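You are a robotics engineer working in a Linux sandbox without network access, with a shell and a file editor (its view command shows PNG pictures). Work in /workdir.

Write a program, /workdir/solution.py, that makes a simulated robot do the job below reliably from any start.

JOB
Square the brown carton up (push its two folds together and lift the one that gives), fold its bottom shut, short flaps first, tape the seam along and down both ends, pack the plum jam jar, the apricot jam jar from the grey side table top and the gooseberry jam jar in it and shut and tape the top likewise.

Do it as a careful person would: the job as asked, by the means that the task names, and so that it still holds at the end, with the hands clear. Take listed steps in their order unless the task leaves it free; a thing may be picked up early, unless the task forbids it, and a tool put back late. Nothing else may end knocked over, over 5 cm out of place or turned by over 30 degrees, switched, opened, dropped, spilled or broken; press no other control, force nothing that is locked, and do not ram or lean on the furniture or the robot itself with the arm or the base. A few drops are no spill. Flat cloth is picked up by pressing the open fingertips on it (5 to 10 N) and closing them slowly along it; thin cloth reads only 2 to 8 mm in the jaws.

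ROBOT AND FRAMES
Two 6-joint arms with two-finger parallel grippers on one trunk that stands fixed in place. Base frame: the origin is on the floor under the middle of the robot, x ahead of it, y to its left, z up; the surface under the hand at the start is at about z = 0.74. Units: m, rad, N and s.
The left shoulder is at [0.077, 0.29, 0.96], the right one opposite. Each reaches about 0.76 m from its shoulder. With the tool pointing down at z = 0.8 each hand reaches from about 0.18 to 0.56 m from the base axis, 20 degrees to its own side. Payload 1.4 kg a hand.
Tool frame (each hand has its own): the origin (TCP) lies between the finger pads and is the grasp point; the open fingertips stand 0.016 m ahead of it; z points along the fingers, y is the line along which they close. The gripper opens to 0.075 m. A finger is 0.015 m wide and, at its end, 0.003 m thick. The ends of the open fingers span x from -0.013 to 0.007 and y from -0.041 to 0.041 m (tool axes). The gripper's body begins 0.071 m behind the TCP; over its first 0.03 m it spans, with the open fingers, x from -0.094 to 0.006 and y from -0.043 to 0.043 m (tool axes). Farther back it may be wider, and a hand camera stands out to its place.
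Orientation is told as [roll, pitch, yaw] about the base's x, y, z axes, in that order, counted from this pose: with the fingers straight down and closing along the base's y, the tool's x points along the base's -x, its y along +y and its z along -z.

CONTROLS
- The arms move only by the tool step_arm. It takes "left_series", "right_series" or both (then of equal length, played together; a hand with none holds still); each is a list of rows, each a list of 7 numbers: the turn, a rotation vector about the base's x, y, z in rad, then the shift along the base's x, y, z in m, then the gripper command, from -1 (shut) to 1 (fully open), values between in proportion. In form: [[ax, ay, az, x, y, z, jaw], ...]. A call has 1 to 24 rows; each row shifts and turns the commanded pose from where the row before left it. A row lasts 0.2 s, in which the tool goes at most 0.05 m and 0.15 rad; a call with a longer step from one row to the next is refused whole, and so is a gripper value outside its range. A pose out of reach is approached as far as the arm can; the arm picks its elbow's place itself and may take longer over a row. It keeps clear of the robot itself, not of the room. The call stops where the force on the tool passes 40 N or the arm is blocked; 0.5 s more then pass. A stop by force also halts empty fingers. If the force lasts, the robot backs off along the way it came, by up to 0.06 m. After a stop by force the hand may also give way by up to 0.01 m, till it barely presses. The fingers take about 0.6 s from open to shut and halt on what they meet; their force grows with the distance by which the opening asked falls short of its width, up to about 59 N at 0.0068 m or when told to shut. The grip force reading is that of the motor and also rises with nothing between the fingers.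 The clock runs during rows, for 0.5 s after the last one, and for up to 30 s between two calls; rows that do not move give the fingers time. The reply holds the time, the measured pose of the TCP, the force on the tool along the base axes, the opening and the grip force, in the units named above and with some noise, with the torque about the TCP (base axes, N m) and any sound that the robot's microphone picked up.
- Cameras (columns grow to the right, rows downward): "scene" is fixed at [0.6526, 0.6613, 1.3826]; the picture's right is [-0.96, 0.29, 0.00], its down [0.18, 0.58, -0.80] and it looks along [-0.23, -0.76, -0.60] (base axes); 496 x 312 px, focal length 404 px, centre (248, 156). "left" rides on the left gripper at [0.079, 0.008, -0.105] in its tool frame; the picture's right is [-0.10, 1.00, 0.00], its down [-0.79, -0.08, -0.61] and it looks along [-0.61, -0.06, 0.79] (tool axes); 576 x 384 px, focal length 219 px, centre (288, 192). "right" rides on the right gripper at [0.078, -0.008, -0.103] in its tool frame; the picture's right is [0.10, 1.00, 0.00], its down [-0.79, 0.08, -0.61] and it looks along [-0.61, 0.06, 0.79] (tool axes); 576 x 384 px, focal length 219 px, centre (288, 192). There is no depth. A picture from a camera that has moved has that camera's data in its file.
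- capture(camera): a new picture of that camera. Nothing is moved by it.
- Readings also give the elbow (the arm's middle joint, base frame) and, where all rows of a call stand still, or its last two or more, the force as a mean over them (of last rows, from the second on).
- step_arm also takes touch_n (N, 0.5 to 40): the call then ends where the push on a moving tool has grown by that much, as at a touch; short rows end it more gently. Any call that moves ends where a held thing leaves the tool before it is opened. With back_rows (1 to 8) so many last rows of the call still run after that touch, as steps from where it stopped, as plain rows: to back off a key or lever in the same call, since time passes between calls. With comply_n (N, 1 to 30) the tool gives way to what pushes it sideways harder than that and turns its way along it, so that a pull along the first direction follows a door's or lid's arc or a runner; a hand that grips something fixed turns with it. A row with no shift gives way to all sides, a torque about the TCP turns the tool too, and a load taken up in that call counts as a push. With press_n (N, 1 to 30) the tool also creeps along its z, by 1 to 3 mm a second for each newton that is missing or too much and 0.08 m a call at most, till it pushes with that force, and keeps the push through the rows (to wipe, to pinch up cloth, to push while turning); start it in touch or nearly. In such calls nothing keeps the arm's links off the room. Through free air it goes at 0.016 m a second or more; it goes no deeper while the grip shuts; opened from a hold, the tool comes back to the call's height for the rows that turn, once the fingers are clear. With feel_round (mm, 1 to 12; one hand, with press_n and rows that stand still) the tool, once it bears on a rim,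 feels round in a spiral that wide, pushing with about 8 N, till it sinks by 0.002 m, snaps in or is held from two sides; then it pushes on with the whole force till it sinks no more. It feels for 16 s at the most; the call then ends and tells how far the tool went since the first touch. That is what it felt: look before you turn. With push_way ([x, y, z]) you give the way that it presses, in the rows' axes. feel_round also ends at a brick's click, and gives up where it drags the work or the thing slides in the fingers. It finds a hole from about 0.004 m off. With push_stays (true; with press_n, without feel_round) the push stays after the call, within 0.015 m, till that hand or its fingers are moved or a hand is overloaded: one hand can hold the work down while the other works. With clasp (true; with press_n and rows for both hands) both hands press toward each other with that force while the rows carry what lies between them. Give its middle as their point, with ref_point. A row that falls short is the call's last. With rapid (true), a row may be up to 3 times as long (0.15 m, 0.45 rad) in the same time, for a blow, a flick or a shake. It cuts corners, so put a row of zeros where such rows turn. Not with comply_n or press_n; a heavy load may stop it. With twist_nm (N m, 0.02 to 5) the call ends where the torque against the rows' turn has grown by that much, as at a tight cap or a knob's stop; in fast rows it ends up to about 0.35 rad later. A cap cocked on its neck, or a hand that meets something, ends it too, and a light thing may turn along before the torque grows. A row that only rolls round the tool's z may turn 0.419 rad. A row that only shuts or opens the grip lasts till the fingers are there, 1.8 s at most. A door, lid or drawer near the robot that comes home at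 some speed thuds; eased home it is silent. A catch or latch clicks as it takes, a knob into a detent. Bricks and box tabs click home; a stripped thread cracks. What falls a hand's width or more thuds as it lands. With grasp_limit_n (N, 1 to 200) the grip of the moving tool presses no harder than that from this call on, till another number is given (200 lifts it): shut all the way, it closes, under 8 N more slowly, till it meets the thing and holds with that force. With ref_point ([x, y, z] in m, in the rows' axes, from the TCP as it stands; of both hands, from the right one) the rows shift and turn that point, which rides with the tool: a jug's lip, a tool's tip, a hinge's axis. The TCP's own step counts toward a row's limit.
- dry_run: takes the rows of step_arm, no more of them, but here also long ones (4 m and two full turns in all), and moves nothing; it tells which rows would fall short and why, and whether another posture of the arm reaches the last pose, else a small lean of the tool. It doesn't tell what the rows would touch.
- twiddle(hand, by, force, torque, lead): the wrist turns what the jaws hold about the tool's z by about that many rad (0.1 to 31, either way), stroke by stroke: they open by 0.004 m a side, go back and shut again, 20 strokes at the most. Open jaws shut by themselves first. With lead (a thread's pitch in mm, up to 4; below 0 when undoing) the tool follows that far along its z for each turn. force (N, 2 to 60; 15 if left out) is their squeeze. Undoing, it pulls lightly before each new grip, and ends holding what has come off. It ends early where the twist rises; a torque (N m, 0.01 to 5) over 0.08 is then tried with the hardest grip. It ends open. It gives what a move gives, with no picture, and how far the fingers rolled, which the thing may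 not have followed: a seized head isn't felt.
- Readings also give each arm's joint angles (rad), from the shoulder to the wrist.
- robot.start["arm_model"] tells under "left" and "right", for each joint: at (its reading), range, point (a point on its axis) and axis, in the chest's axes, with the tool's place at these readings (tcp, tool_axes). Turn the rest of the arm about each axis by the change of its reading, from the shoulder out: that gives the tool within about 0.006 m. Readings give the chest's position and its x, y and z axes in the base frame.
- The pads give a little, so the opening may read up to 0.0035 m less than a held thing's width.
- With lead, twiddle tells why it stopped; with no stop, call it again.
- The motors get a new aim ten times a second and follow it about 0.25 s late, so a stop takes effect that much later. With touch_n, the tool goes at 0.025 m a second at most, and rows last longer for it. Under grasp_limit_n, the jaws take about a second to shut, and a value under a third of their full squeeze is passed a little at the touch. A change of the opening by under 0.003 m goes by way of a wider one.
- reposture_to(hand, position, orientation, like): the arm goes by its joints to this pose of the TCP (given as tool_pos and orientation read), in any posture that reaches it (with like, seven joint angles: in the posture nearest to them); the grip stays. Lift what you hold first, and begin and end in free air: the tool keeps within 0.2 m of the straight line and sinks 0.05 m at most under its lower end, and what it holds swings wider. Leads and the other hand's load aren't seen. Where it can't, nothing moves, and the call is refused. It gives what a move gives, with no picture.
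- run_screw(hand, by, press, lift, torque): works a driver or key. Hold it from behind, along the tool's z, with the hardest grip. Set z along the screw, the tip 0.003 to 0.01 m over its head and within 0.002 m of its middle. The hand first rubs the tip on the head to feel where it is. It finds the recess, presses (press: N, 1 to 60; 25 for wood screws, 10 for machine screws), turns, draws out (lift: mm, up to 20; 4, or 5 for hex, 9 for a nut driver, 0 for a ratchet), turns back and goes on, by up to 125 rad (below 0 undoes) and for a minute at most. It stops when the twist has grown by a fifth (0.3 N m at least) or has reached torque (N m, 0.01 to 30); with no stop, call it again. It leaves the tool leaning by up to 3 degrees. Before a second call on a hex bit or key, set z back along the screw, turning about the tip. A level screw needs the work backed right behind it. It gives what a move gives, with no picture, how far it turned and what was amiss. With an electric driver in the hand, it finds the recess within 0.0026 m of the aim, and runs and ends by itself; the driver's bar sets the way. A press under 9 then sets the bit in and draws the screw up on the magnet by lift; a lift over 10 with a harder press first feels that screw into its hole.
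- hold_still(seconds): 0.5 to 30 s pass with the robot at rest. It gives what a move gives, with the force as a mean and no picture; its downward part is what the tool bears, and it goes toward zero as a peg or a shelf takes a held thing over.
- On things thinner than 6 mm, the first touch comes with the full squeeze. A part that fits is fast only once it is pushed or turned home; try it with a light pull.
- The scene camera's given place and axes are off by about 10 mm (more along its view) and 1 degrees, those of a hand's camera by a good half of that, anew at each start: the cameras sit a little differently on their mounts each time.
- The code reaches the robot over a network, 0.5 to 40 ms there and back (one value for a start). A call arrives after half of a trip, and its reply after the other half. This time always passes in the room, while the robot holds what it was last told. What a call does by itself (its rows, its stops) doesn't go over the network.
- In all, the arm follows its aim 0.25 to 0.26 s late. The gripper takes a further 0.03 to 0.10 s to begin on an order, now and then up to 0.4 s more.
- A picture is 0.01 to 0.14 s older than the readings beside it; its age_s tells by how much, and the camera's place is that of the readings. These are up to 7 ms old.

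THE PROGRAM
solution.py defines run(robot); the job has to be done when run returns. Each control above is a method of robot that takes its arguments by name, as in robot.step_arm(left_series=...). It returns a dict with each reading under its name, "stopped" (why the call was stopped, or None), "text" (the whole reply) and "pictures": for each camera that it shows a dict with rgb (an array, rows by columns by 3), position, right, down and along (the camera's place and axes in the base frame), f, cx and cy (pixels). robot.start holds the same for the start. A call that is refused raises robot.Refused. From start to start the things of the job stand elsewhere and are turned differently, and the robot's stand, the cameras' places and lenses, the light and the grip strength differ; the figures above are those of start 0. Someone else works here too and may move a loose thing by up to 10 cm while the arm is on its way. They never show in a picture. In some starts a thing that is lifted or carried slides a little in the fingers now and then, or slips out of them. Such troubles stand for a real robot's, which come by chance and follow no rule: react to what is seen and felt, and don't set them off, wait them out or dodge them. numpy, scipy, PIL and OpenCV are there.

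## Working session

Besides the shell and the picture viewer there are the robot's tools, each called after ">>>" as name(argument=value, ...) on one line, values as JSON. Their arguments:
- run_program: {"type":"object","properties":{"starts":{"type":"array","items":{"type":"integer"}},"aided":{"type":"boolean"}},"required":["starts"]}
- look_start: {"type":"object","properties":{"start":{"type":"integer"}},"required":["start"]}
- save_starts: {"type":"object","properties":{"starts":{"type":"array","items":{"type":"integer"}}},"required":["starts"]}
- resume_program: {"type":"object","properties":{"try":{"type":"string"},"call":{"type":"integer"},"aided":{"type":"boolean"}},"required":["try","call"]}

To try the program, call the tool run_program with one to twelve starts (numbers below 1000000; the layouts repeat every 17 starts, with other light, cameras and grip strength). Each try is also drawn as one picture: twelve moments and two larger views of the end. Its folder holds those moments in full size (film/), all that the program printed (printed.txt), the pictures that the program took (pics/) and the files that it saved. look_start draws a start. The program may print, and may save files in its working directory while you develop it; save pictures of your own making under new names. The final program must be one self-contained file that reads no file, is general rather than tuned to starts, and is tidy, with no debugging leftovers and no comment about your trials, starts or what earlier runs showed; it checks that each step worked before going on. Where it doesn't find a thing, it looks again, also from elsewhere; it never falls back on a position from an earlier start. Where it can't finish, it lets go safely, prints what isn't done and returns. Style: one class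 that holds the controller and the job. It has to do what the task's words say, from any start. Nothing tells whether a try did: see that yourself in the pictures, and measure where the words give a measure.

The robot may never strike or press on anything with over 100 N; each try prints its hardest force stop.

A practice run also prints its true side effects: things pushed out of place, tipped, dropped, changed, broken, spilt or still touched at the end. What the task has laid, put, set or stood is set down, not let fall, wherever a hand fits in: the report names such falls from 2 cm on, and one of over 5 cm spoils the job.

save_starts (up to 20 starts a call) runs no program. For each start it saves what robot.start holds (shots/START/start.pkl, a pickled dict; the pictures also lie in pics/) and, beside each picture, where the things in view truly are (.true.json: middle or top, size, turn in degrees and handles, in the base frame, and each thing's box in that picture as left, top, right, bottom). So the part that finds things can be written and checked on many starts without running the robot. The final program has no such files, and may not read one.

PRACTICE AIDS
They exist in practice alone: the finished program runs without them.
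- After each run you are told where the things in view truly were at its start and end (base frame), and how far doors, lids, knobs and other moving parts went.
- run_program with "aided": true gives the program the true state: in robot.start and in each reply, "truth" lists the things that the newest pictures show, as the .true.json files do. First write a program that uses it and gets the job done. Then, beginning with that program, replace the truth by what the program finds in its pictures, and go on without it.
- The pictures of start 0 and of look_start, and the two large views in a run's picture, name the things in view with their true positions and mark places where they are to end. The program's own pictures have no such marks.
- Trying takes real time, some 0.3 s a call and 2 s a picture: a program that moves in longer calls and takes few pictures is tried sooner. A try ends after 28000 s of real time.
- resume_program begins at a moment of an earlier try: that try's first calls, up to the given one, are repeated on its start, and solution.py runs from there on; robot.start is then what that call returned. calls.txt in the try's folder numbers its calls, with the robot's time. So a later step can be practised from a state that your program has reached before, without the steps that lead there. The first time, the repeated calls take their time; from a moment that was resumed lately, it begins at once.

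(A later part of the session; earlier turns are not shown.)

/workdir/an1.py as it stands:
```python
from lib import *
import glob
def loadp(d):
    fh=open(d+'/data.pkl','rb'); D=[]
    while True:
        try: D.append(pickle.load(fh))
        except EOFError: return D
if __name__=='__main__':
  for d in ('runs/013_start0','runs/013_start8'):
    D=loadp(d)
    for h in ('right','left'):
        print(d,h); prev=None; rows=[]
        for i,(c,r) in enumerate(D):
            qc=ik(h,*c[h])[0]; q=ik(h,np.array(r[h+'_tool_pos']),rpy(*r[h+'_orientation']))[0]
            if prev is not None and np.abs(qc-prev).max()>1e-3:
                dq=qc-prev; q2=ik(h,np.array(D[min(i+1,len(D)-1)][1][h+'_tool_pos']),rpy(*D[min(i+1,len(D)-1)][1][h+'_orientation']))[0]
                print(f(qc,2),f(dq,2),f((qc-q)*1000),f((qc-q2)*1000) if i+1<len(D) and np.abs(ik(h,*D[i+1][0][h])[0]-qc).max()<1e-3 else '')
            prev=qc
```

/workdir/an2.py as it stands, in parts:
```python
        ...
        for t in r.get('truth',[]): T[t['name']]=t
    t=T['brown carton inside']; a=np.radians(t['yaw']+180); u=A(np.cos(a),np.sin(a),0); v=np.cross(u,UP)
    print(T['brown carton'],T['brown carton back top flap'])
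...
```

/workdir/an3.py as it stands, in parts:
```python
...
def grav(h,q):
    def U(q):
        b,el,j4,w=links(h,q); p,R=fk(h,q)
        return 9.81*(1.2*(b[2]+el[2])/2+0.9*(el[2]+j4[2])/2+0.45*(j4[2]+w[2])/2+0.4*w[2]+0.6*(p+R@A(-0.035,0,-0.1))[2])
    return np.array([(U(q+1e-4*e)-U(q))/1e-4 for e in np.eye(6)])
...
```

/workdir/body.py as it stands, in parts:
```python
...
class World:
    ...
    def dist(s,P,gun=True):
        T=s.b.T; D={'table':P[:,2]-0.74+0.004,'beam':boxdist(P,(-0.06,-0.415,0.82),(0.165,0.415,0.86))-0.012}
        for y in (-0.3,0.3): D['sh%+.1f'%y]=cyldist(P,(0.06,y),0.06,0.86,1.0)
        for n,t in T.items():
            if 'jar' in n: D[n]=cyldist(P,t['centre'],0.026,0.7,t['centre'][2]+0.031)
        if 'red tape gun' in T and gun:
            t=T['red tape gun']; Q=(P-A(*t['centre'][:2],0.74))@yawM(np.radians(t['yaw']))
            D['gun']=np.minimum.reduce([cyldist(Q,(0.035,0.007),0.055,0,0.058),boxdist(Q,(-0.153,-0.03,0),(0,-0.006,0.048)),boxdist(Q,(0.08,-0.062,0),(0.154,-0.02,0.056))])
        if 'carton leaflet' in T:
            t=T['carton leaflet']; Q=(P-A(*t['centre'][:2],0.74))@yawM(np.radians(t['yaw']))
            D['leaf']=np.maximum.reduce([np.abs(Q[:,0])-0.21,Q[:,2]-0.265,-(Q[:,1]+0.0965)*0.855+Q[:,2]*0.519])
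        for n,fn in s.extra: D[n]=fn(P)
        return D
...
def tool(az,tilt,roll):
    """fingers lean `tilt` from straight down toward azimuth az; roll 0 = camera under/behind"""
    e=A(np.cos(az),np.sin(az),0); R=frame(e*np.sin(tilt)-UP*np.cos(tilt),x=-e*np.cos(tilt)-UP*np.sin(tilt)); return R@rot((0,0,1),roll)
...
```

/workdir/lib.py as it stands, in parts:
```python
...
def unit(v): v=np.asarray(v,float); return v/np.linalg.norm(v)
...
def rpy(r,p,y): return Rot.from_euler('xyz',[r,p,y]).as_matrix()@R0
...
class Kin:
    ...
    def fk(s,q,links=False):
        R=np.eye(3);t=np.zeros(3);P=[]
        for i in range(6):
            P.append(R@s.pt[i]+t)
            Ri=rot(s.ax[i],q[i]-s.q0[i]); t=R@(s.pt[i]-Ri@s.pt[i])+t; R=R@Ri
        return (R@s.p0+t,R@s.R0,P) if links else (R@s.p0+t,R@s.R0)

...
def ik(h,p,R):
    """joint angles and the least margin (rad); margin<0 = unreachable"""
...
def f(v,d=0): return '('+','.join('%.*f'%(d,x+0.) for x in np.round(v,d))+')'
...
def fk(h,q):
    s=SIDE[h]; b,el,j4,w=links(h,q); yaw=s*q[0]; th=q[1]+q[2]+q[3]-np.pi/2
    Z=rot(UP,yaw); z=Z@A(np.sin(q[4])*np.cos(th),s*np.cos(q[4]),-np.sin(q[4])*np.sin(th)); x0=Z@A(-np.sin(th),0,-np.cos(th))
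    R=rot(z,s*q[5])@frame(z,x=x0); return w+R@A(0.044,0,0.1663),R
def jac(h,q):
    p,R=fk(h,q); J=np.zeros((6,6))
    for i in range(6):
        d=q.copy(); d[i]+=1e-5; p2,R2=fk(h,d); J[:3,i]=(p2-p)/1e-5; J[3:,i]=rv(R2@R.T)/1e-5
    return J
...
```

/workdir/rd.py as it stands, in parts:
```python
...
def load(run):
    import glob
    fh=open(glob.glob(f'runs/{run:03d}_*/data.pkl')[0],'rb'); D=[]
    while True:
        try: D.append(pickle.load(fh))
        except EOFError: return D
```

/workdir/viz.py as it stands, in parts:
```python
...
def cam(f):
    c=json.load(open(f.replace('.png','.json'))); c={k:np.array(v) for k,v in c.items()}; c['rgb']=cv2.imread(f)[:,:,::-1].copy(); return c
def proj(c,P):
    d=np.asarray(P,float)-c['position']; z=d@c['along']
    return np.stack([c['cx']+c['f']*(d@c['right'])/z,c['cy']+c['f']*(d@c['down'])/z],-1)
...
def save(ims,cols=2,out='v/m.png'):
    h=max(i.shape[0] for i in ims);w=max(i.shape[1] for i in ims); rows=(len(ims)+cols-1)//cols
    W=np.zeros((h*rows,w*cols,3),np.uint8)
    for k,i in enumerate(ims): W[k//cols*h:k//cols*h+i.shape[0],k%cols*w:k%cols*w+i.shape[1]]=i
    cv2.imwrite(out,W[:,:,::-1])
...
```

View /workdir/v/m.png

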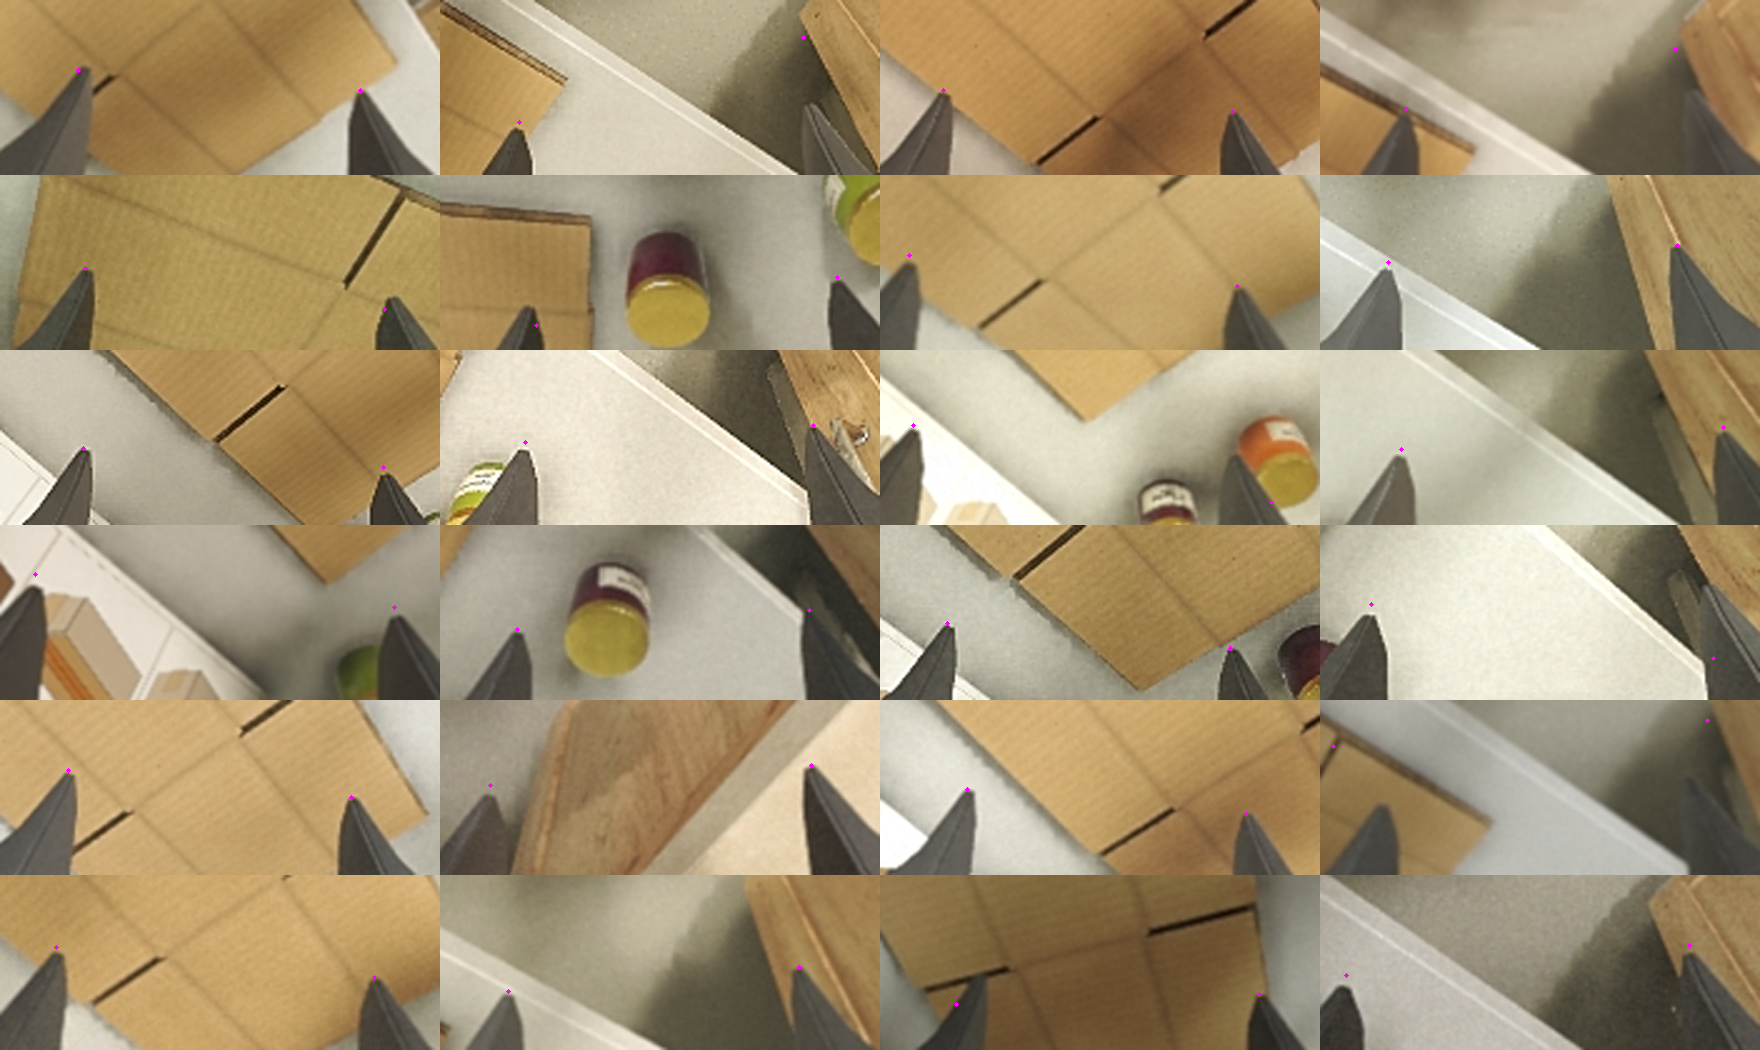

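```bash
cd /workdir; cat > an4.py <<'E'
from model import *
import glob,sys
from an1 import loadp
from an3 import grav
from scipy.ndimage import gaussian_filter
def ortho_cam(c):
    U,_,V=np.linalg.svd(np.column_stack([c['right'],c['down'],c['along']])); return U@V
def apexes(ims,n=2):
    V=np.percentile([i[125:215,190:386].astype(np.float32).mean(2) for i in ims],65,axis=0)
    V=cv2.resize(V,None,fx=8,fy=8,interpolation=cv2.INTER_CUBIC); out=[]
    for a,b in (((0,98),(98,196)) if n==2 else ((60,136),)):
        W=V[:,a*8:b*8]; dark=np.percentile(W[-100:],25); thr=(dark+np.median(W[:160]))/2
        for k in range(2):
            lab=cv2.connectedComponents((W<thr).astype(np.uint8))[1]; l=np.bincount(lab[-1][lab[-1]>0]).argmax(); ys,xs=np.nonzero(lab==l)
            y0=ys.min(); x0=int(xs[ys<y0+16].mean())
            thr=(np.percentile(W[y0+30:y0+70,x0-20:x0+20],10)+np.median(W[max(y0-40,0):y0-16,x0-30:x0+30]))/2
        out.append((190+a+(xs[ys<y0+16].mean()+.5)/8,125+y0/8))
    return np.array(out)
def views(d,h):
    D=loadp(d); st=pickle.load(open(f'shots/{d.split("start")[1]}/start.pkl','rb')); c=st['pictures'][h]; p,R=np.array(st[h+'_tool_pos']),rpy(*st[h+'_orientation'])
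    pc=R.T@(np.array(c['position'])-p); Rc=R.T@ortho_cam(c); out=[]
    for k,fn in enumerate(sorted(glob.glob(d+f'/pics/*_{h}.png'))[1:]):
        c=cam(fn); R=ortho_cam(c)@Rc.T; p=c['position']-R@pc; q=ik(h,p,R)[0]
        r=min(D,key=lambda x:np.linalg.norm(np.array(x[1][h+'_tool_pos'])-p)-x[1]['t']*1e-5)[1]
        out.append(dict(fn=fn,rgb=c['rgb'],q=q,g=grav(h,q),w=r[h+'_width'],fkerr=fk(h,q)[0]-p))
    return pc,Rc,out
if __name__=='__main__':
  for d in ('runs/013_start0','runs/013_start8'):
    for h in ('right','left'):
        pc,Rc,V=views(d,h); print(d,h,f(pc*1000,1),[round(v['w']*1000,1) for v in V[:8]])
        for lo,hi,n in ((0.07,0.08,2),(0.03,0.045,2),(-1,0.005,1)):
            G=[v for v in V if lo<v['w']<hi]; a=apexes([v['rgb'] for v in G],n); print('  ',len(G),'%.1f'%np.median([v['w']*1000 for v in G]),a.round(1).tolist(),a.mean(0).round(1),np.linalg.norm(a[0]-a[-1]).round(1))
E
python3 an4.py
```

```text
runs/013_start0 right (78.1,-7.5,-103.6) [75.0, 38.0, 0.0, 75.0, 75.0, 38.0, 0.0, 74.6]
   8 74.9 [[234.0, 156.8], [344.9, 166.6]] [289.5 161.7] 111.4
   4 38.0 [[260.9, 159.1], [319.3, 164.9]] [290.1 162. ] 58.7
   4 0.0 [[290.3, 161.4]] [290.3 161.4] 0.0
runs/013_start0 left (79.0,8.3,-103.8) [75.0, 38.0, 0.0, 74.6, 74.6, 37.6, 0.0, 74.9]
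   8 74.8 [[230.9, 181.1], [348.1, 171.9]] [289.5 176.5] 117.6
   4 37.9 [[257.8, 179.1], [319.6, 174.1]] [288.7 176.6] 62.1
   4 0.0 [[288.5, 176.5]] [288.5 176.5] 0.0
runs/013_start8 right (79.5,-7.6,-105.0) [74.9, 37.8, 0.0, 74.9, 74.9, 37.8, 0.0, 74.9]
   8 74.9 [[227.4, 159.2], [341.5, 169.1]] [284.4 164.2] 114.5
   4 37.8 [[255.2, 161.8], [315.2, 167.1]] [285.2 164.4] 60.2
   4 0.0 [[285.2, 164.2]] [285.2 164.2] 0.0
runs/013_start8 left (79.3,7.9,-104.0) [74.9, 37.8, 0.0, 74.9, 74.9, 37.8, 0.0, 74.9]
   8 74.9 [[219.4, 168.1], [348.7, 156.4]] [284.1 162.2] 129.9
   4 37.8 [[249.2, 165.4], [317.2, 159.2]] [283.2 162.3] 68.3
   4 0.0 [[282.9, 162.2]] [282.9 162.2] 0.0
```

```bash
cd /workdir; cat > an5.py <<'E'
from an4 import *
ZB=0.0129
def zl(u): return 0.008+(0.1-u)*0.035
def flatmarks(step=0.004):
    E=[]  # p,q,outward
    for s in (-1,1):
        E+=[((-0.235,s*.118,ZB),(-0.045,s*.118,ZB),(0,s,0)),((-0.237,s*.052,ZB),(-0.237,s*.116,ZB),(-1,0,0)),
            ((-0.043,s*.052,ZB),(-0.043,s*.116,ZB),(1,0,0)),((-0.036,s*.052,zl(-.036)),(-0.036,s*.11,zl(-.036)),(-1,0,0)),
            ((0.096,s*.052,zl(.096)),(0.096,s*.11,zl(.096)),(1,0,0))]
    E+=[((-0.24,-.044,ZB),(-0.24,.044,ZB),(-1,0,0)),((0.1,-.042,.008),(0.1,.042,.008),(1,0,0))]
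    P=[];N=[];D=[];K=[]
    for k,(p,q,n) in enumerate(E):
        m=int(np.linalg.norm(A(*q)-p)/step); P.append(np.linspace(p,q,m)); N+=[n]*m; D+=[unit(A(*q)-p)]*m; K+=[k]*m
    return np.vstack(P),np.array(N,float),np.array(D),np.array(K)
MP,MN,MD,MK=flatmarks()
def camera(h,v,pc,Rc,x):
    p,R=fk(h,v['q']+x[:6]-np.r_[0,x[12:16],0]*v['g'])
    Rb=Rot.from_rotvec(x[19:22]).as_matrix(); b=A(0.06,-0.3*SIDE[h],0.96); p=b+x[16:19]+Rb@(p-b); R=Rb@R
    M=R@Rot.from_rotvec(x[9:12]).as_matrix()@Rc
    return dict(position=p+R@(pc+x[6:9]),right=M[:,0],down=M[:,1],along=M[:,2],f=218.9*(1+x[22]),cx=288+x[23]*200,cy=192+x[24]*200)
def measure(v,c,O,M,rng):
    P=O+MP@M.T; px=proj(c,P); t=proj(c,P+1e-3*MD@M.T)-px; t/=np.linalg.norm(t,axis=1)[:,None]; n=np.stack([-t[:,1],t[:,0]],1); n*=np.sign(((proj(c,P+1e-3*MN@M.T)-px)*n).sum(1))[:,None]
    if 'S' not in v: im=cv2.GaussianBlur(v['rgb'].astype(np.float32),(0,0),0.5); v['S']=im[...,0]-im[...,2]; v['V']=im.mean(2)
    s=np.arange(-rng-4,rng+4.01,0.25); Q=px[:,None]+s[None,:,None]*n[:,None]-0.5
    g=map_coordinates(v['S'],[Q[...,1],Q[...,0]],order=1,mode='nearest'); w=map_coordinates(v['V'],[Q[...,1],Q[...,0]],order=1,mode='nearest')
    G=g[:,:-8]-g[:,8:]; sc=s[4:-4]; k=(G*(np.abs(sc)<=rng)).argmax(1); i=np.arange(len(k))
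    d=0.125*(G[i,k+1]-G[i,k-1])/np.maximum(2*G[i,k]-G[i,k+1]-G[i,k-1],1e-3)
    slot=np.isin(MK,(2,3,7,8))
    ok=(G[i,k]>12)&(g[i,np.maximum(k-4,0)]>50)&((w[i,np.minimum(k+18,len(s)-1)]>90)|slot)&(px[:,0]>4)&(px[:,0]<572)&(px[:,1]>4)&(px[:,1]<380)&~((px[:,1]>150)&(np.abs(px[:,0]-288)<60+(px[:,1]-130)*1.0))
    if rng>4: ok&=~slot
    return np.nonzero(ok)[0],(px+(sc[k]+np.clip(d,-.2,.2))[:,None]*n)[ok],n[ok]
def calib(h,pc,Rc,V,O,M,use,x0=None,tips=None,rngs=(25,12,6,3,2),free=False):
    sd=np.r_[[0.04]*6,[0.007]*3,[0.01]*3,[0.01,0.01,0.03,0.03],[0.005]*3,[0.01]*3,0.02,0.01,0.01,0.002,0.002,0.005,0.002]; use=list(use); x=np.zeros(len(sd)) if x0 is None else x0.copy()
    def pose(x): return O+np.r_[x[25:27],0],rot(UP,x[27])@M
    for rng in rngs:
        obs=[measure(v,camera(h,v,pc,Rc,x),*pose(x),rng) for v in V]
        def res(y,parts=False):
            z=x.copy(); z[use]=y; O2,M2=pose(z); E=[((proj(camera(h,v,pc,Rc,z),O2+(MP[i]+MN[i]*0)@M2.T)-T)*n).sum(1)+z[28]*200 for v,(i,T,n) in zip(V,obs)]
            Mc=Rot.from_rotvec(z[9:12]).as_matrix()@Rc; t=(np.array([[0.006,-0.0391,0.016],[0.006,0.0391,0.016]])-pc-z[6:9])@Mc; e=(t[:,:2]/t[:,2:]*218.9*(1+z[22])+(288,192)+z[23:25]*200-tips).ravel()
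            if parts: return E,e
            E=np.concatenate(E); s=max(0.5,rng/6); E=np.sign(E)*s*np.sqrt(np.log1p((E/s)**2))
            return np.r_[E/s*0.3,e/0.3,y/sd[use]]
        r=least_squares(res,x[use],x_scale=sd[use],max_nfev=12); x[use]=r.x
    E,e=res(r.x,True); return x,r.cost,E,e,obs
if __name__=='__main__':
  R={}
  for d in ('runs/013_start0','runs/013_start8'):
    O=A(*({'0':(0.425,-0.12),'8':(0.428,-0.23)}[d[-1]]),0.74); a=np.radians(45); u=A(np.cos(a),np.sin(a),0); M=np.column_stack([u,np.cross(u,UP),UP])
    for h in ('right','left'):
        pc,Rc,V=views(d,h); tips=apexes([v['rgb'] for v in V if v['w']>0.07]); print(d,h); x0=None
        b=list(range(12))+[25,26,27,28]
        for name,use in (('off',b),('grav',b+[12,13,14,15]),('base',b+list(range(16,22))),('lens',b+[22,23,24]),('all',range(29))):
            x,cost,E,e,obs=calib(h,pc,Rc,V,O,M,use,x0,tips,(25,12,6,3,2) if x0 is None else (3,2))
            if x0 is None: x0=x
            R[d[-1],h,name]=x; EE=np.concatenate(E)
            print(' %-5s %.0f n%d med %.2f'%(name,cost,len(EE),np.median(np.abs(EE))),'tip',f(e,1),'off',f(x[:6]*1000),'cam',f(x[6:9]*1000,1),f(x[9:12]*1000),'k',f(x[12:16]*1000,1),'base',f(x[16:22]*1000),'lens',f(x[22:25]*1000),'box',f(x[25:29]*1000,1))
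        print('   by edge',[round(float(np.median(np.concatenate([e[MK[o[0]]==k] for e,o in zip(E,obs)]+[[0]]))),2) for k in range(12)])
  pickle.dump(R,open('v/cal.pkl','wb'))
E
time python3 an5.py
```

```text
runs/013_start0 right
 off   76 n1649 med 0.46 tip (0.3,0.1,-0.3,-0.2) off (-16,-16,20,-25,-47,-2) cam (5.3,-2.6,-15.2) (-1,-3,-4) k (0.0,0.0,0.0,0.0) base (0,0,0,0,0,0) lens (0,0,0) box (0.9,3.7,-7.2,2.8)
 grav  61 n1648 med 0.39 tip (0.2,0.2,-0.1,-0.2) off (-16,-28,20,-20,-48,2) cam (5.0,-2.9,-15.0) (-3,-2,-5) k (1.5,-0.1,15.7,11.5) base (0,0,0,0,0,0) lens (0,0,0) box (-0.2,4.3,-9.8,2.7)
 base  69 n1651 med 0.40 tip (0.4,0.0,-0.4,-0.2) off (-7,1,13,-25,-48,2) cam (5.8,-2.5,-15.4) (0,-6,-4) k (0.0,0.0,0.0,0.0) base (-1,-6,0,0,-10,0) lens (0,0,0) box (0.2,0.9,-1.8,2.7)
 lens  73 n1649 med 0.46 tip (0.3,0.1,-0.2,-0.2) off (-16,-7,12,-20,-48,-2) cam (4.6,-2.7,-12.6) (1,-5,-3) k (0.0,0.0,0.0,0.0) base (0,0,0,0,0,0) lens (-15,-4,-5) box (0.8,4.0,-8.0,3.3)
 all   46 n1649 med 0.31 tip (0.1,0.2,0.2,-0.2) off (-6,-1,10,-32,-48,4) cam (4.7,-2.8,-12.7) (-1,-2,-3) k (1.0,2.5,12.0,23.2) base (-1,-5,3,-5,-16,0) lens (-10,-2,-8) box (0.1,0.7,-1.5,2.9)
   by edge [-0.17, 0.31, -0.02, -0.01, -0.19, -0.15, 0.26, 0.1, -0.19, -0.18, 0.23, 0.44]
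runs/013_start0 left
 off   85 n1721 med 0.52 tip (-0.5,0.2,0.4,0.1) off (-20,7,2,37,-27,-72) cam (5.6,-1.4,-1.4) (0,11,-5) k (0.0,0.0,0.0,0.0) base (0,0,0,0,0,0) lens (0,0,0) box (-5.7,3.5,6.6,3.7)
 grav  62 n1750 med 0.34 tip (-0.4,0.0,0.4,-0.1) off (-18,-5,3,27,-24,-74) cam (5.8,-1.5,-1.4) (0,9,-4) k (1.2,0.7,8.7,-21.7) base (0,0,0,0,0,0) lens (0,0,0) box (-5.4,3.8,5.2,3.5)
 base  62 n1738 med 0.39 tip (-0.3,0.0,0.1,0.0) off (-10,34,-1,30,-28,-69) cam (6.1,-1.9,-1.7) (-3,8,-7) k (0.0,0.0,0.0,0.0) base (7,0,2,-10,-17,1) lens (0,0,0) box (-1.1,0.1,2.7,3.6)
 lens  85 n1727 med 0.52 tip (-0.6,0.2,0.4,0.1) off (-20,7,1,37,-27,-72) cam (5.5,-1.4,-1.0) (0,11,-5) k (0.0,0.0,0.0,0.0) base (0,0,0,0,0,0) lens (-2,0,-1) box (-5.8,3.7,6.5,3.7)
 all   48 n1747 med 0.27 tip (-0.3,0.0,0.2,-0.1) off (-9,-15,8,35,-28,-69) cam (5.9,-1.6,-0.9) (0,3,-5) k (1.7,0.2,8.3,-11.2) base (8,-3,-4,2,-10,1) lens (-5,0,3) box (-1.3,0.5,2.3,3.2)
   by edge [-0.1, -0.52, -0.01, -0.11, -0.39, -0.08, 0.21, 0.36, 0.0, -0.38, 0.23, 0.09]
runs/013_start8 right
 off   95 n1607 med 0.56 tip (0.0,0.0,0.0,0.2) off (-6,5,-9,55,-15,-44) cam (1.7,2.7,-9.5) (5,10,1) k (0.0,0.0,0.0,0.0) base (0,0,0,0,0,0) lens (0,0,0) box (-12.7,-0.8,-3.7,3.0)
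 grav  74 n1602 med 0.45 tip (0.1,0.0,-0.1,0.1) off (-8,12,-8,52,-16,-49) cam (1.8,2.5,-9.6) (3,9,1) k (-0.8,-1.1,3.5,-31.3) base (0,0,0,0,0,0) lens (0,0,0) box (-9.2,-1.0,-1.6,3.1)
 base  62 n1622 med 0.40 tip (0.3,-0.1,-0.4,0.1) off (-2,19,-6,49,-12,-43) cam (3.2,2.4,-9.8) (3,2,0) k (0.0,0.0,0.0,0.0) base (10,-1,-1,9,-14,0) lens (0,0,0) box (-1.6,0.2,-1.2,3.1)
 lens  89 n1601 med 0.50 tip (-0.2,0.0,0.2,0.1) off (-4,1,-2,51,-15,-45) cam (0.0,2.7,-6.8) (4,1,2) k (0.0,0.0,0.0,0.0) base (0,0,0,0,0,0) lens (-20,-1,7) box (-12.9,-0.7,-4.0,3.4)
 all   43 n1618 med 0.28 tip (0.0,0.0,0.0,0.0) off (-2,12,-2,42,-12,-44) cam (1.6,2.1,-6.8) (1,-1,1) k (0.7,1.7,10.3,15.1) base (11,1,-1,1,-21,0) lens (-16,-1,0) box (-1.7,-0.1,-0.5,3.3)
   by edge [-0.17, -0.16, -0.06, -0.02, -0.21, -0.2, 0.21, 0.04, 0.02, -0.03, 0.3, 0.34]
runs/013_start8 left
 off   81 n2041 med 0.47 tip (0.2,0.2,-0.1,0.2) off (12,0,0,-7,42,-40) cam (-8.0,1.6,4.6) (-3,7,5) k (0.0,0.0,0.0,0.0) base (0,0,0,0,0,0) lens (0,0,0) box (-0.3,1.9,-3.2,2.5)
 grav  72 n2041 med 0.40 tip (0.3,0.0,-0.3,0.2) off (14,-3,-5,-11,45,-40) cam (-7.5,1.7,4.5) (-2,4,4) k (0.5,1.2,4.4,-16.6) base (0,0,0,0,0,0) lens (0,0,0) box (-0.6,2.3,-3.0,2.5)
 base  73 n2044 med 0.41 tip (0.2,0.0,-0.3,0.2) off (13,20,2,-16,42,-36) cam (-7.6,1.4,4.4) (-4,5,4) k (0.0,0.0,0.0,0.0) base (0,-2,3,-7,-11,-1) lens (0,0,0) box (0.0,0.3,-0.6,2.8)
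 lens  78 n2042 med 0.42 tip (0.0,0.2,0.0,0.3) off (13,1,1,-6,43,-40) cam (-8.6,1.8,6.7) (-1,8,6) k (0.0,0.0,0.0,0.0) base (0,0,0,0,0,0) lens (-13,-1,-7) box (-0.6,2.8,-4.3,3.0)
 all   63 n2051 med 0.31 tip (0.1,0.0,-0.2,0.2) off (12,-2,2,-11,43,-38) cam (-8.2,1.6,7.3) (-1,3,5) k (0.4,0.5,1.1,-17.0) base (0,-4,-1,2,-7,-1) lens (-18,-2,-8) box (0.0,0.6,-1.4,3.2)
   by edge [-0.76, -0.13, -0.2, -0.33, -0.16, 0.01, -0.04, 0.17, 0.12, -0.3, 0.14, 0.5]
real	1m1.401s
user	1m32.780s
sys	0m0.296s
```

```bash
cd /workdir; cat > lay.py <<'E'
from model import *
import glob
def truth(s):
    T={}
    for c in ('left','right','scene'):
        for t in json.load(open(f'shots/{s}/pics/000_{c}.true.json'))['things']: T[t['name'].replace('brown carton ','')]=t
    return T
if __name__=='__main__':
  ims=[]
  for s in range(17):
    T=truth(s); im=np.full((330,360,3),255,np.uint8); S=260
    def px(p): return (int(190-p[1]*S),int(290-p[0]*S))
    def rect(c,yaw,lo,hi,col,t=1):
        R=rot(UP,np.radians(yaw))[:2,:2]; cv2.polylines(im,[np.array([px(np.array(c[:2])+R@A(a,b)) for a,b in (lo,(hi[0],lo[1]),hi,(lo[0],hi[1]))])],True,col,t,cv2.LINE_AA)
    rect((0,0),0,(-0.06,-0.415),(0.165,0.415),(0,0,0))
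    for y in (-.3,.3): cv2.circle(im,px((0.06,y)),int(0.5*S),(200,200,200),1); cv2.circle(im,px((0.06,y)),int(0.06*S),(0,0,0),1)
    t=T['inside']; a=t['yaw']+180; v=A(np.sin(np.radians(a)),-np.cos(np.radians(a))); F=A(*t['top'][:2])+0.042*v
    rect(F,a,(-0.24,-0.118),(0.1,0.118),(160,100,0)); rect(F,a,(-0.1,-0.048),(0.1,0.048),(160,100,0))
    if 'carton leaflet' in T:
        l=T['carton leaflet']; rect(l['centre'],l['yaw']+180,(-0.21,-0.0965),(0.21,0.0965),(0,0,255)); rect(l['centre'],l['yaw']+180,(-0.44,-0.12),(0.9,0.48),(0,160,0))
    if 'red tape gun' in T:
        g=T['red tape gun']; rect(g['centre'],g['yaw'],(-0.153,-0.029),(0,-0.007),(255,0,0)); rect(g['centre'],g['yaw'],(0.08,-0.062),(0.154,-0.02),(255,0,0)); cv2.circle(im,px(A(*g['centre'][:2])+rot(UP,np.radians(g['yaw']))[:2,:2]@A(0.035,0.007)),int(.055*S),(255,0,0),1)
    for n,col in (('plum',(128,0,128)),('apricot',(255,140,0)),('gooseberry',(0,160,0))):
        if n+' jam jar' in T: cv2.circle(im,px(T[n+' jam jar']['centre']),7,col,-1)
    cv2.putText(im,str(s),(3,20),0,0.7,(0,0,0),2); ims.append(im)
    print(s,'F',f(F,3),'a',a,'gun',T.get('red tape gun',{}).get('centre'),T.get('red tape gun',{}).get('yaw'),'leaf',T.get('carton leaflet',{}).get('centre'),T.get('carton leaflet',{}).get('yaw'))
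  save(ims,5)
E
python3 lay.py
```

```text
0 F (0.425,-0.120) a 45.0 gun [0.247, -0.416, 0.769] -40.0 leaf [0.632, -0.392, 0.873] -135.0
1 F (0.440,-0.167) a 47.0 gun [0.233, -0.456, 0.769] -39.0 leaf [0.632, -0.462, 0.873] -135.0
2 F (0.436,0.112) a 77.0 gun [0.439, -0.239, 0.769] 8.0 leaf None None
3 F (0.428,-0.301) a 45.0 gun [0.237, -0.617, 0.769] -39.0 leaf [0.597, -0.568, 0.873] -135.0
4 F (0.370,-0.051) a 48.0 gun [0.198, -0.443, 0.769] -40.0 leaf [0.54, -0.363, 0.873] -136.0
5 F (0.315,-0.321) a 47.0 gun [0.11, -0.567, 0.769] -39.0 leaf [0.508, -0.559, 0.873] -134.0
6 F (0.257,-0.168) a 47.0 gun [0.116, -0.524, 0.769] -40.0 leaf [0.445, -0.421, 0.873] -133.0
7 F (0.357,-0.159) a 45.0 gun [0.166, -0.475, 0.769] -39.0 leaf [0.526, -0.427, 0.873] -135.0
8 F (0.428,-0.230) a 45.0 gun [0.237, -0.546, 0.769] -39.0 leaf [0.597, -0.498, 0.873] -135.0
9 F (0.463,-0.195) a 45.0 gun [0.272, -0.511, 0.769] -39.0 leaf [0.632, -0.462, 0.873] -135.0
10 F (0.428,-0.301) a 45.0 gun [0.237, -0.617, 0.769] -39.0 leaf [0.597, -0.568, 0.873] -135.0
11 F (0.444,-0.139) a 22.0 gun [0.257, -0.435, 0.769] -45.0 leaf [0.67, -0.292, 0.873] -131.0
12 F (0.334,-0.173) a 32.0 gun [0.127, -0.445, 0.769] -39.0 leaf [0.529, -0.408, 0.873] -134.0
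13 F (0.412,-0.287) a 27.0 gun [0.221, -0.568, 0.769] -31.0 leaf [0.597, -0.568, 0.873] -135.0
14 F (0.428,-0.230) a 45.0 gun [0.237, -0.546, 0.769] -39.0 leaf [0.597, -0.498, 0.873] -135.0
15 F (0.428,-0.142) a 39.0 gun [0.139, -0.442, 0.769] -50.0 leaf [0.526, -0.427, 0.873] -135.0
16 F (0.416,-0.264) a 39.0 gun [0.32, -0.722, 0.769] -40.0 leaf [0.563, -0.512, 0.873] -131.0
```

View /workdir/v/m.png

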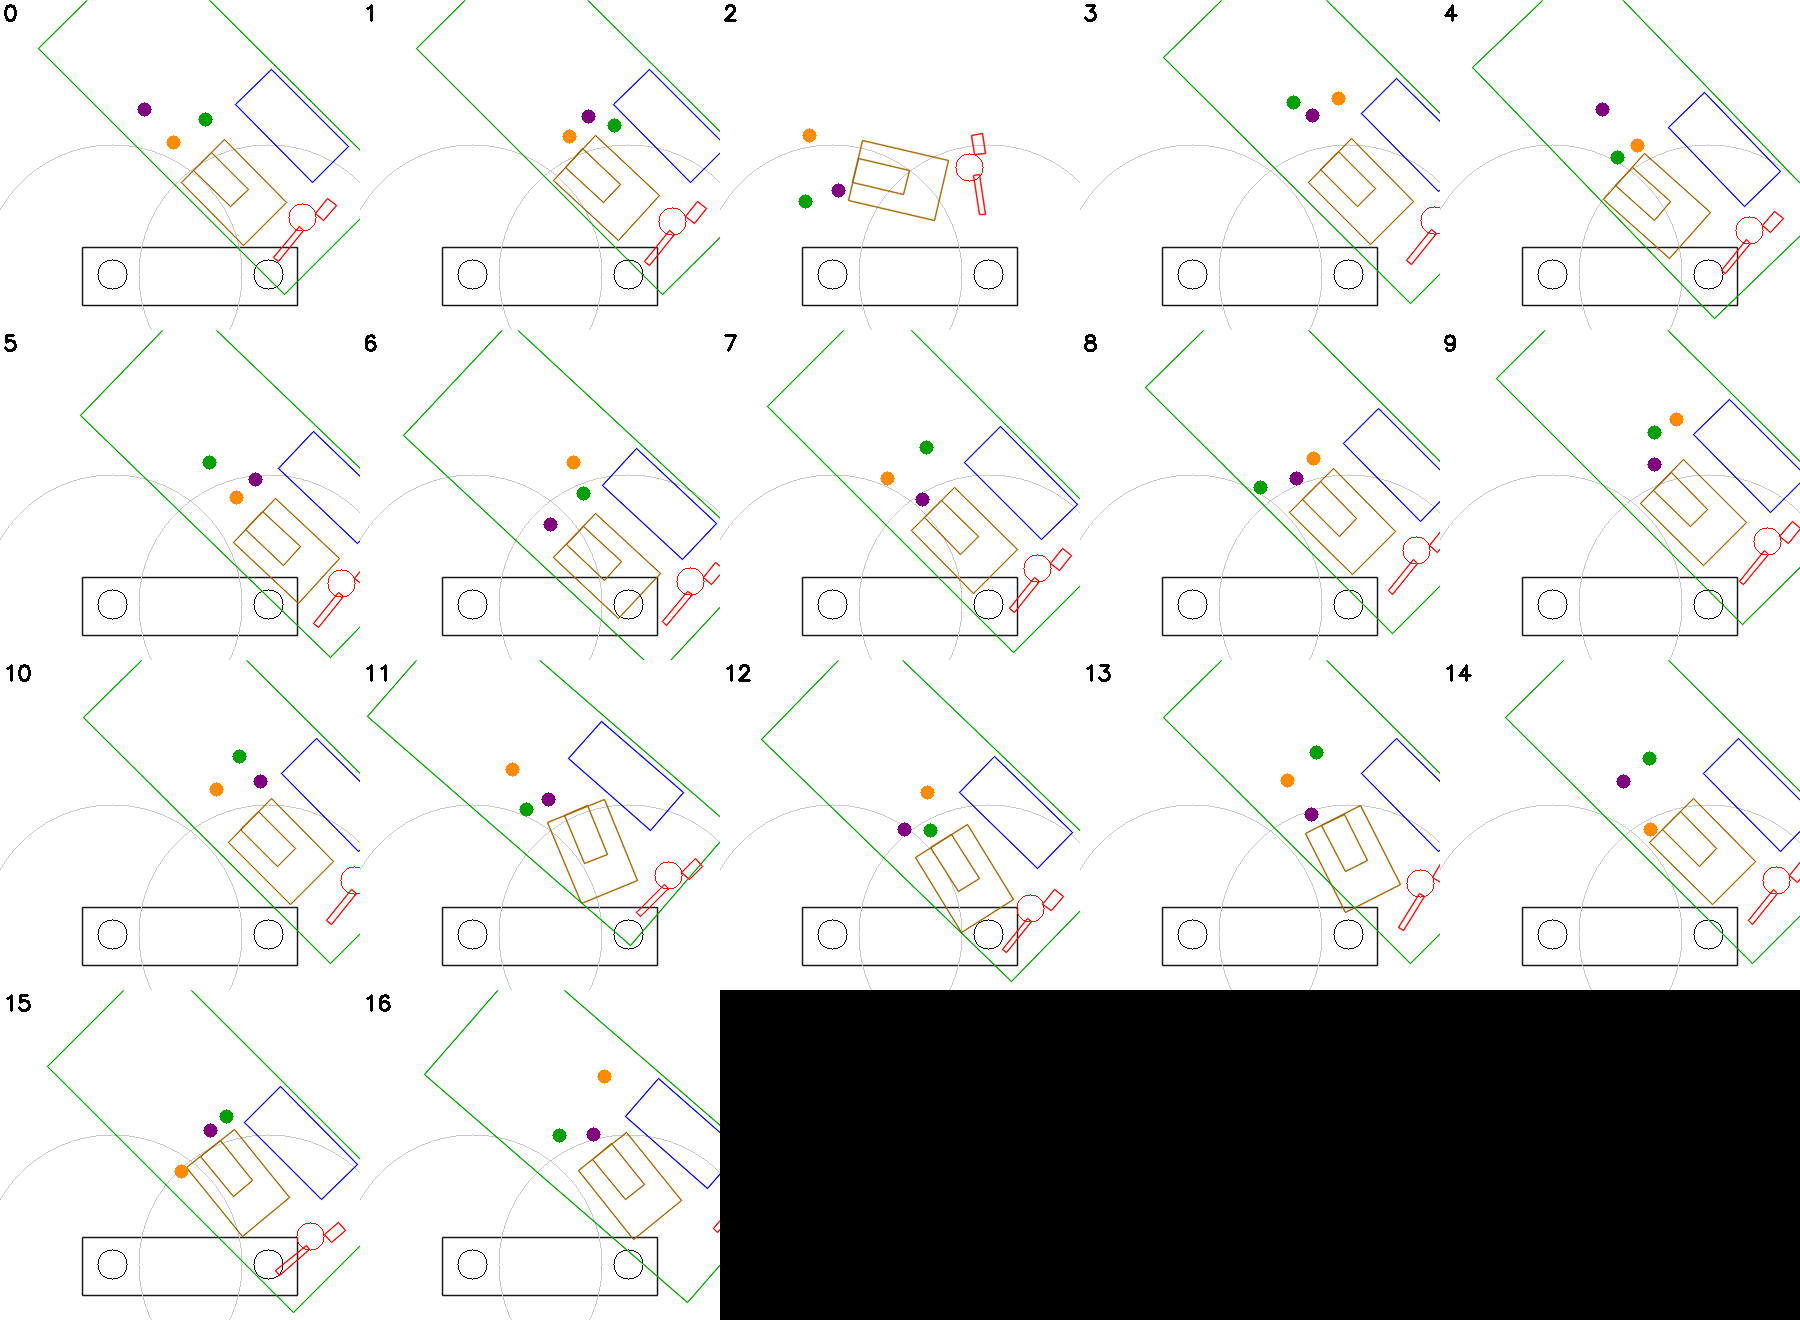

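```bash
mkdir -p /workdir/src && cd /workdir && cat > src/a_geometry.py <<'E'
import cv2
import numpy as np
from scipy.ndimage import map_coordinates
from scipy.optimize import least_squares
from scipy.spatial.transform import Rotation

TABLE = 0.74
X, Y, UP = np.eye(3)
HANDS = ('left', 'right')
SIDE = {'left': -1.0, 'right': 1.0}
OTHER = {'left': 'right', 'right': 'left'}


def vec(*values):
    return np.array(values, float)


def unit(v):
    v = np.asarray(v, float)
    return v / (np.linalg.norm(v, axis=-1, keepdims=True) + 1e-12)


def turn(rotvec):
    return Rotation.from_rotvec(rotvec).as_matrix()


def rotvec(R):
    return Rotation.from_matrix(R).as_rotvec()


def heading(angle):
    return vec(np.cos(angle), np.sin(angle), 0)


def spin(R, v):
    """Apply one or many rotations to one or many vectors."""
    return np.einsum('...ij,...j->...i', R, v)


def frame(z, x=None, y=None):
    """Axes with the given z and with x or y as near as can be to the given one."""
    z = unit(z)
    if x is None:
        x = np.cross(y, z)
    x = unit(x - z * np.sum(x * z, -1, keepdims=True))
    return np.stack([x, np.cross(z, x), z], -1)


def leaning(azimuth, tilt, roll):
    """Tool axes for fingers that lean by tilt from straight down toward azimuth."""
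    azimuth, tilt, roll = (a[..., None] for a in np.broadcast_arrays(azimuth, tilt, roll))
    e = np.cos(azimuth) * X + np.sin(azimuth) * Y
    z, x = e * np.sin(tilt) - UP * np.cos(tilt), -e * np.cos(tilt) - UP * np.sin(tilt)
    return frame(z, x=x * np.cos(roll) + np.cross(z, x) * np.sin(roll))


def grid(*axes):
    return [a.ravel() for a in np.meshgrid(*axes, indexing='ij')]


# ---------------------------------------------------------------- the arms

UPPER, FORE, BEND, KNUCKLE = 0.264, 0.25224, 0.24017, 0.0739
WRIST_TO_TCP = vec(0.044, 0, 0.1663)
LIMITS = np.array([[-2.583, 3.019], [-1.536, 2.059], [0.035, 3.054],
                   [-1.536, 1.536], [0.035, 3.107], [-2.059, 2.059]])
STIFFNESS = vec(80, 80, 80, 10, 10, 10)
FRICTION = vec(0.003, 0.006, 0.004, 0.005, 0.004, 0.004)
TIP = vec(-0.003, 0, 0.016)


def shoulder(hand):
    return vec(0.06, -0.3 * SIDE[hand], 0.96)


def chain(hand, q):
    """TCP, tool axes, a point on each joint's axis and the axes, for any number of postures."""
    side = SIDE[hand]
    a = [q[..., i, None] for i in range(6)]
    out = np.cos(side * a[0]) * X + np.sin(side * a[0]) * Y
    across = np.cos(side * a[0]) * Y - np.sin(side * a[0]) * X
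    fore, pitch = a[1] + a[2] - BEND, a[1] + a[2] + a[3] - np.pi / 2
    ahead = np.cos(pitch) * out - np.sin(pitch) * UP
    under = -np.sin(pitch) * out - np.cos(pitch) * UP
    root = shoulder(hand) + 0.02 * out
    elbow = root + UPPER * (np.sin(a[1]) * out + np.cos(a[1]) * UP)
    knuckle = elbow + FORE * (np.sin(fore) * out + np.cos(fore) * UP)
    wrist = knuckle + KNUCKLE * ahead
    z = np.sin(a[4]) * ahead + side * np.cos(a[4]) * across
    beside = np.sin(a[4]) * across - side * np.cos(a[4]) * ahead
    c, s = np.cos(side * a[5]), np.sin(side * a[5])
    R = np.stack([c * under + s * beside, c * beside - s * under, z], -1)
    points = np.stack([root - 0.02 * out, root, elbow, knuckle, wrist, wrist], -2)
    axes = np.stack([side * UP + 0 * out, across, across, across, side * under, side * z], -2)
    return wrist + R @ WRIST_TO_TCP, R, points, axes


def solve_arm(hand, p, R):
    """Joint angles for any number of tool poses; an elbow bent too little marks one out of reach."""
    side = SIDE[hand]
    w = p - R @ WRIST_TO_TCP - shoulder(hand)
    yaw = np.arctan2(w[..., 1], w[..., 0])
    c, s = np.cos(yaw)[..., None], np.sin(yaw)[..., None]
    out, across = c * X + s * Y, c * Y - s * X
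    x, z = R[..., 0], R[..., 2]
    pitch = np.arctan2(-z[..., 2] + 0 * yaw, np.sum(z * out, -1))
    under = -np.sin(pitch)[..., None] * out - np.cos(pitch)[..., None] * UP
    roll = np.arctan2(np.sum(np.cross(under, x) * z, -1), np.sum(under * x, -1))
    r = np.hypot(w[..., 0], w[..., 1]) - 0.02 - KNUCKLE * np.cos(pitch)
    height = w[..., 2] + KNUCKLE * np.sin(pitch)
    bend = np.arccos(np.clip((r * r + height ** 2 - UPPER ** 2 - FORE ** 2) / (2 * UPPER * FORE), -1, 1))
    lean = np.arctan2(r, height) - np.arctan2(FORE * np.sin(bend), UPPER + FORE * np.cos(bend))
    swing = np.arccos(np.clip(side * np.sum(z * across, -1), -1, 1))
    return np.stack([side * yaw, lean, bend + BEND, pitch + np.pi / 2 - lean - bend - BEND, swing, side * roll], -1)


def joint_margin(q):
    """How far (rad) a posture is from the joints' ends and from a stretched elbow."""
    return np.minimum(np.minimum(q - LIMITS[:, 0], LIMITS[:, 1] - q).min(-1), q[..., 2] - BEND - 0.35)


def joint_torque(hand, q, force, point):
    """Torques with which the joints exert a force at a point given in tool axes."""
    p, R, points, axes = chain(hand, q)
    lever = (p + spin(R, point))[..., None, :] - points
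    return np.sum(np.cross(axes, lever) * np.asarray(force)[..., None, :], -1)


def weight_torque(hand, q):
    """Torques with which the joints bear the arm's own weight."""
    p, R, points, axes = chain(hand, q)
    middles = [(points[..., i, :] + points[..., i + 1, :]) / 2 for i in (1, 2, 3, 4)] + [p + R @ vec(-0.035, 0, -0.1)]
    torque = np.zeros(q.shape)
    for i, (mass, middle) in enumerate(zip((1.2, 0.9, 0.45, 0.4, 0.6), middles)):
        lever = middle[..., None, :] - points[..., :i + 2, :]
        torque[..., :i + 2] += 9.81 * mass * np.cross(axes[..., :i + 2, :], lever)[..., 2]
    return torque


# An arm's errors: joint zeros, camera shift and turn, give under weight, base shift and turn, focal length.
ERROR_MEAN = np.r_[np.zeros(12), 0.001, 0.0015, 0.009, 0.0, np.zeros(7)]
ERROR_SPREAD = np.r_[[0.04] * 6, [0.007] * 3, [0.01] * 3, 0.001, 0.002, 0.006, 0.015, [0.005] * 3, [0.01] * 3, 0.01]


def true_pose(hand, q, errors):
    """Where the tool truly is when the joints read q."""
    p, R = chain(hand, q + errors[:6] - np.r_[0, errors[12:16], 0] * weight_torque(hand, q))[:2]
    base = turn(errors[19:22])
    return shoulder(hand) + errors[16:19] + (p - shoulder(hand)) @ base.T, base @ R


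def readings_for(hand, p, R, errors):
    """What the joints read when the tool truly is at p, R."""
    base = turn(errors[19:22])
    q = solve_arm(hand, shoulder(hand) + (p - shoulder(hand) - errors[16:19]) @ base, base.T @ R) - errors[:6]
    return q + np.r_[0, errors[12:16], 0] * weight_torque(hand, q)


def hand_balls(hand, width):
    """Balls (x, y, z, radius in tool axes) that fill the hand, all but its fingertips."""
    balls = []
    for s in (-1, 1):
        for x, z, r in ((-0.001, -0.02, 0.005), (-0.018, -0.02, 0.005), (-0.002, -0.04, 0.007), (-0.004, -0.06, 0.01),
                        (-0.033, -0.048, 0.009), (-0.058, -0.064, 0.009), (-0.082, -0.07, 0.009)):
            balls.append((x, s * (width / 2 + r), z, r))
        for x in (-0.005, -0.044, -0.083):
            balls.append((x, s * max(0.034, width / 2 + 0.012), -0.086, 0.013))
    balls += [(x, 0, -0.086, 0.014) for x in (-0.005, -0.083)]
    balls += [(-0.044, 0, z, 0.032) for z in (-0.105, -0.135, -0.166)]
    balls += [(0.079, -0.008 * SIDE[hand], -0.104, 0.02), (0.045, 0, -0.12, 0.01), (0.01, 0, -0.125, 0.01)]
    return np.array(balls)


def box_distance(P, low, high):
    d = np.maximum(low - P, P - high)
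    return np.linalg.norm(np.maximum(d, 0), axis=-1) + np.minimum(d.max(-1), 0)


def post_distance(P, middle, radius, top):
    d = np.stack([np.linalg.norm(P[..., :2] - middle[:2], axis=-1) - radius, P[..., 2] - top], -1)
    return np.linalg.norm(np.maximum(d, 0), axis=-1) + np.minimum(d.max(-1), 0)
E
cat > t1.py <<'E'
exec(open('src/a_geometry.py').read())
import lib,time
from an3 import grav
rng=np.random.default_rng(0)
for h in HANDS:
    q=rng.uniform([-1,-.5,.8,-1,.4,-2],[1,1,2.4,1,2.7,2],(200,6)); q=q[np.abs(q[:,1:4].sum(1)-1.57)<3]
    p,R,pt,ax=chain(h,q); print(np.abs(p[3]-lib.fk(h,q[3])[0]).max(),np.abs(R[3]-lib.fk(h,q[3])[1]).max(),np.median(np.abs(solve_arm(h,p,R)-q).max(1)))
    print(joint_torque(h,q[3],vec(1,2,3),vec(0,0,0))-lib.jac(h,q[3])[:3].T@vec(1,2,3),weight_torque(h,q[3]),grav(h,q[3]))
    e=ERROR_MEAN+rng.normal(size=23)*ERROR_SPREAD; print(np.median(np.abs(readings_for(h,*true_pose(h,q,e),e)-q).max(1)))
print(np.abs(leaning(np.array(.3),np.array(.4),np.array(.5))-__import__('body').tool(.3,.4,.5)).max())
E
python3 t1.py
```

```text
5.551115123125783e-17 1.1102230246251565e-16 4.440892098500626e-16
[0. 0. 0. 0. 0. 0.] [ 0.     -4.5164 -3.4954 -0.3281 -0.1113  0.0222] [ 0.     -4.517  -3.4957 -0.3282 -0.1114  0.0222]
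0.00034070960068655065
5.551115123125783e-17 2.220446049250313e-16 4.440892098500626e-16
[ 0.  0.  0.  0. -0. -0.] [ 0.     -5.9584 -5.0045 -0.5455 -0.3118 -0.0334] [ 0.     -5.9589 -5.0046 -0.5455 -0.3118 -0.0334]
0.00034398262146437264
1.9376722448782857e-12
```

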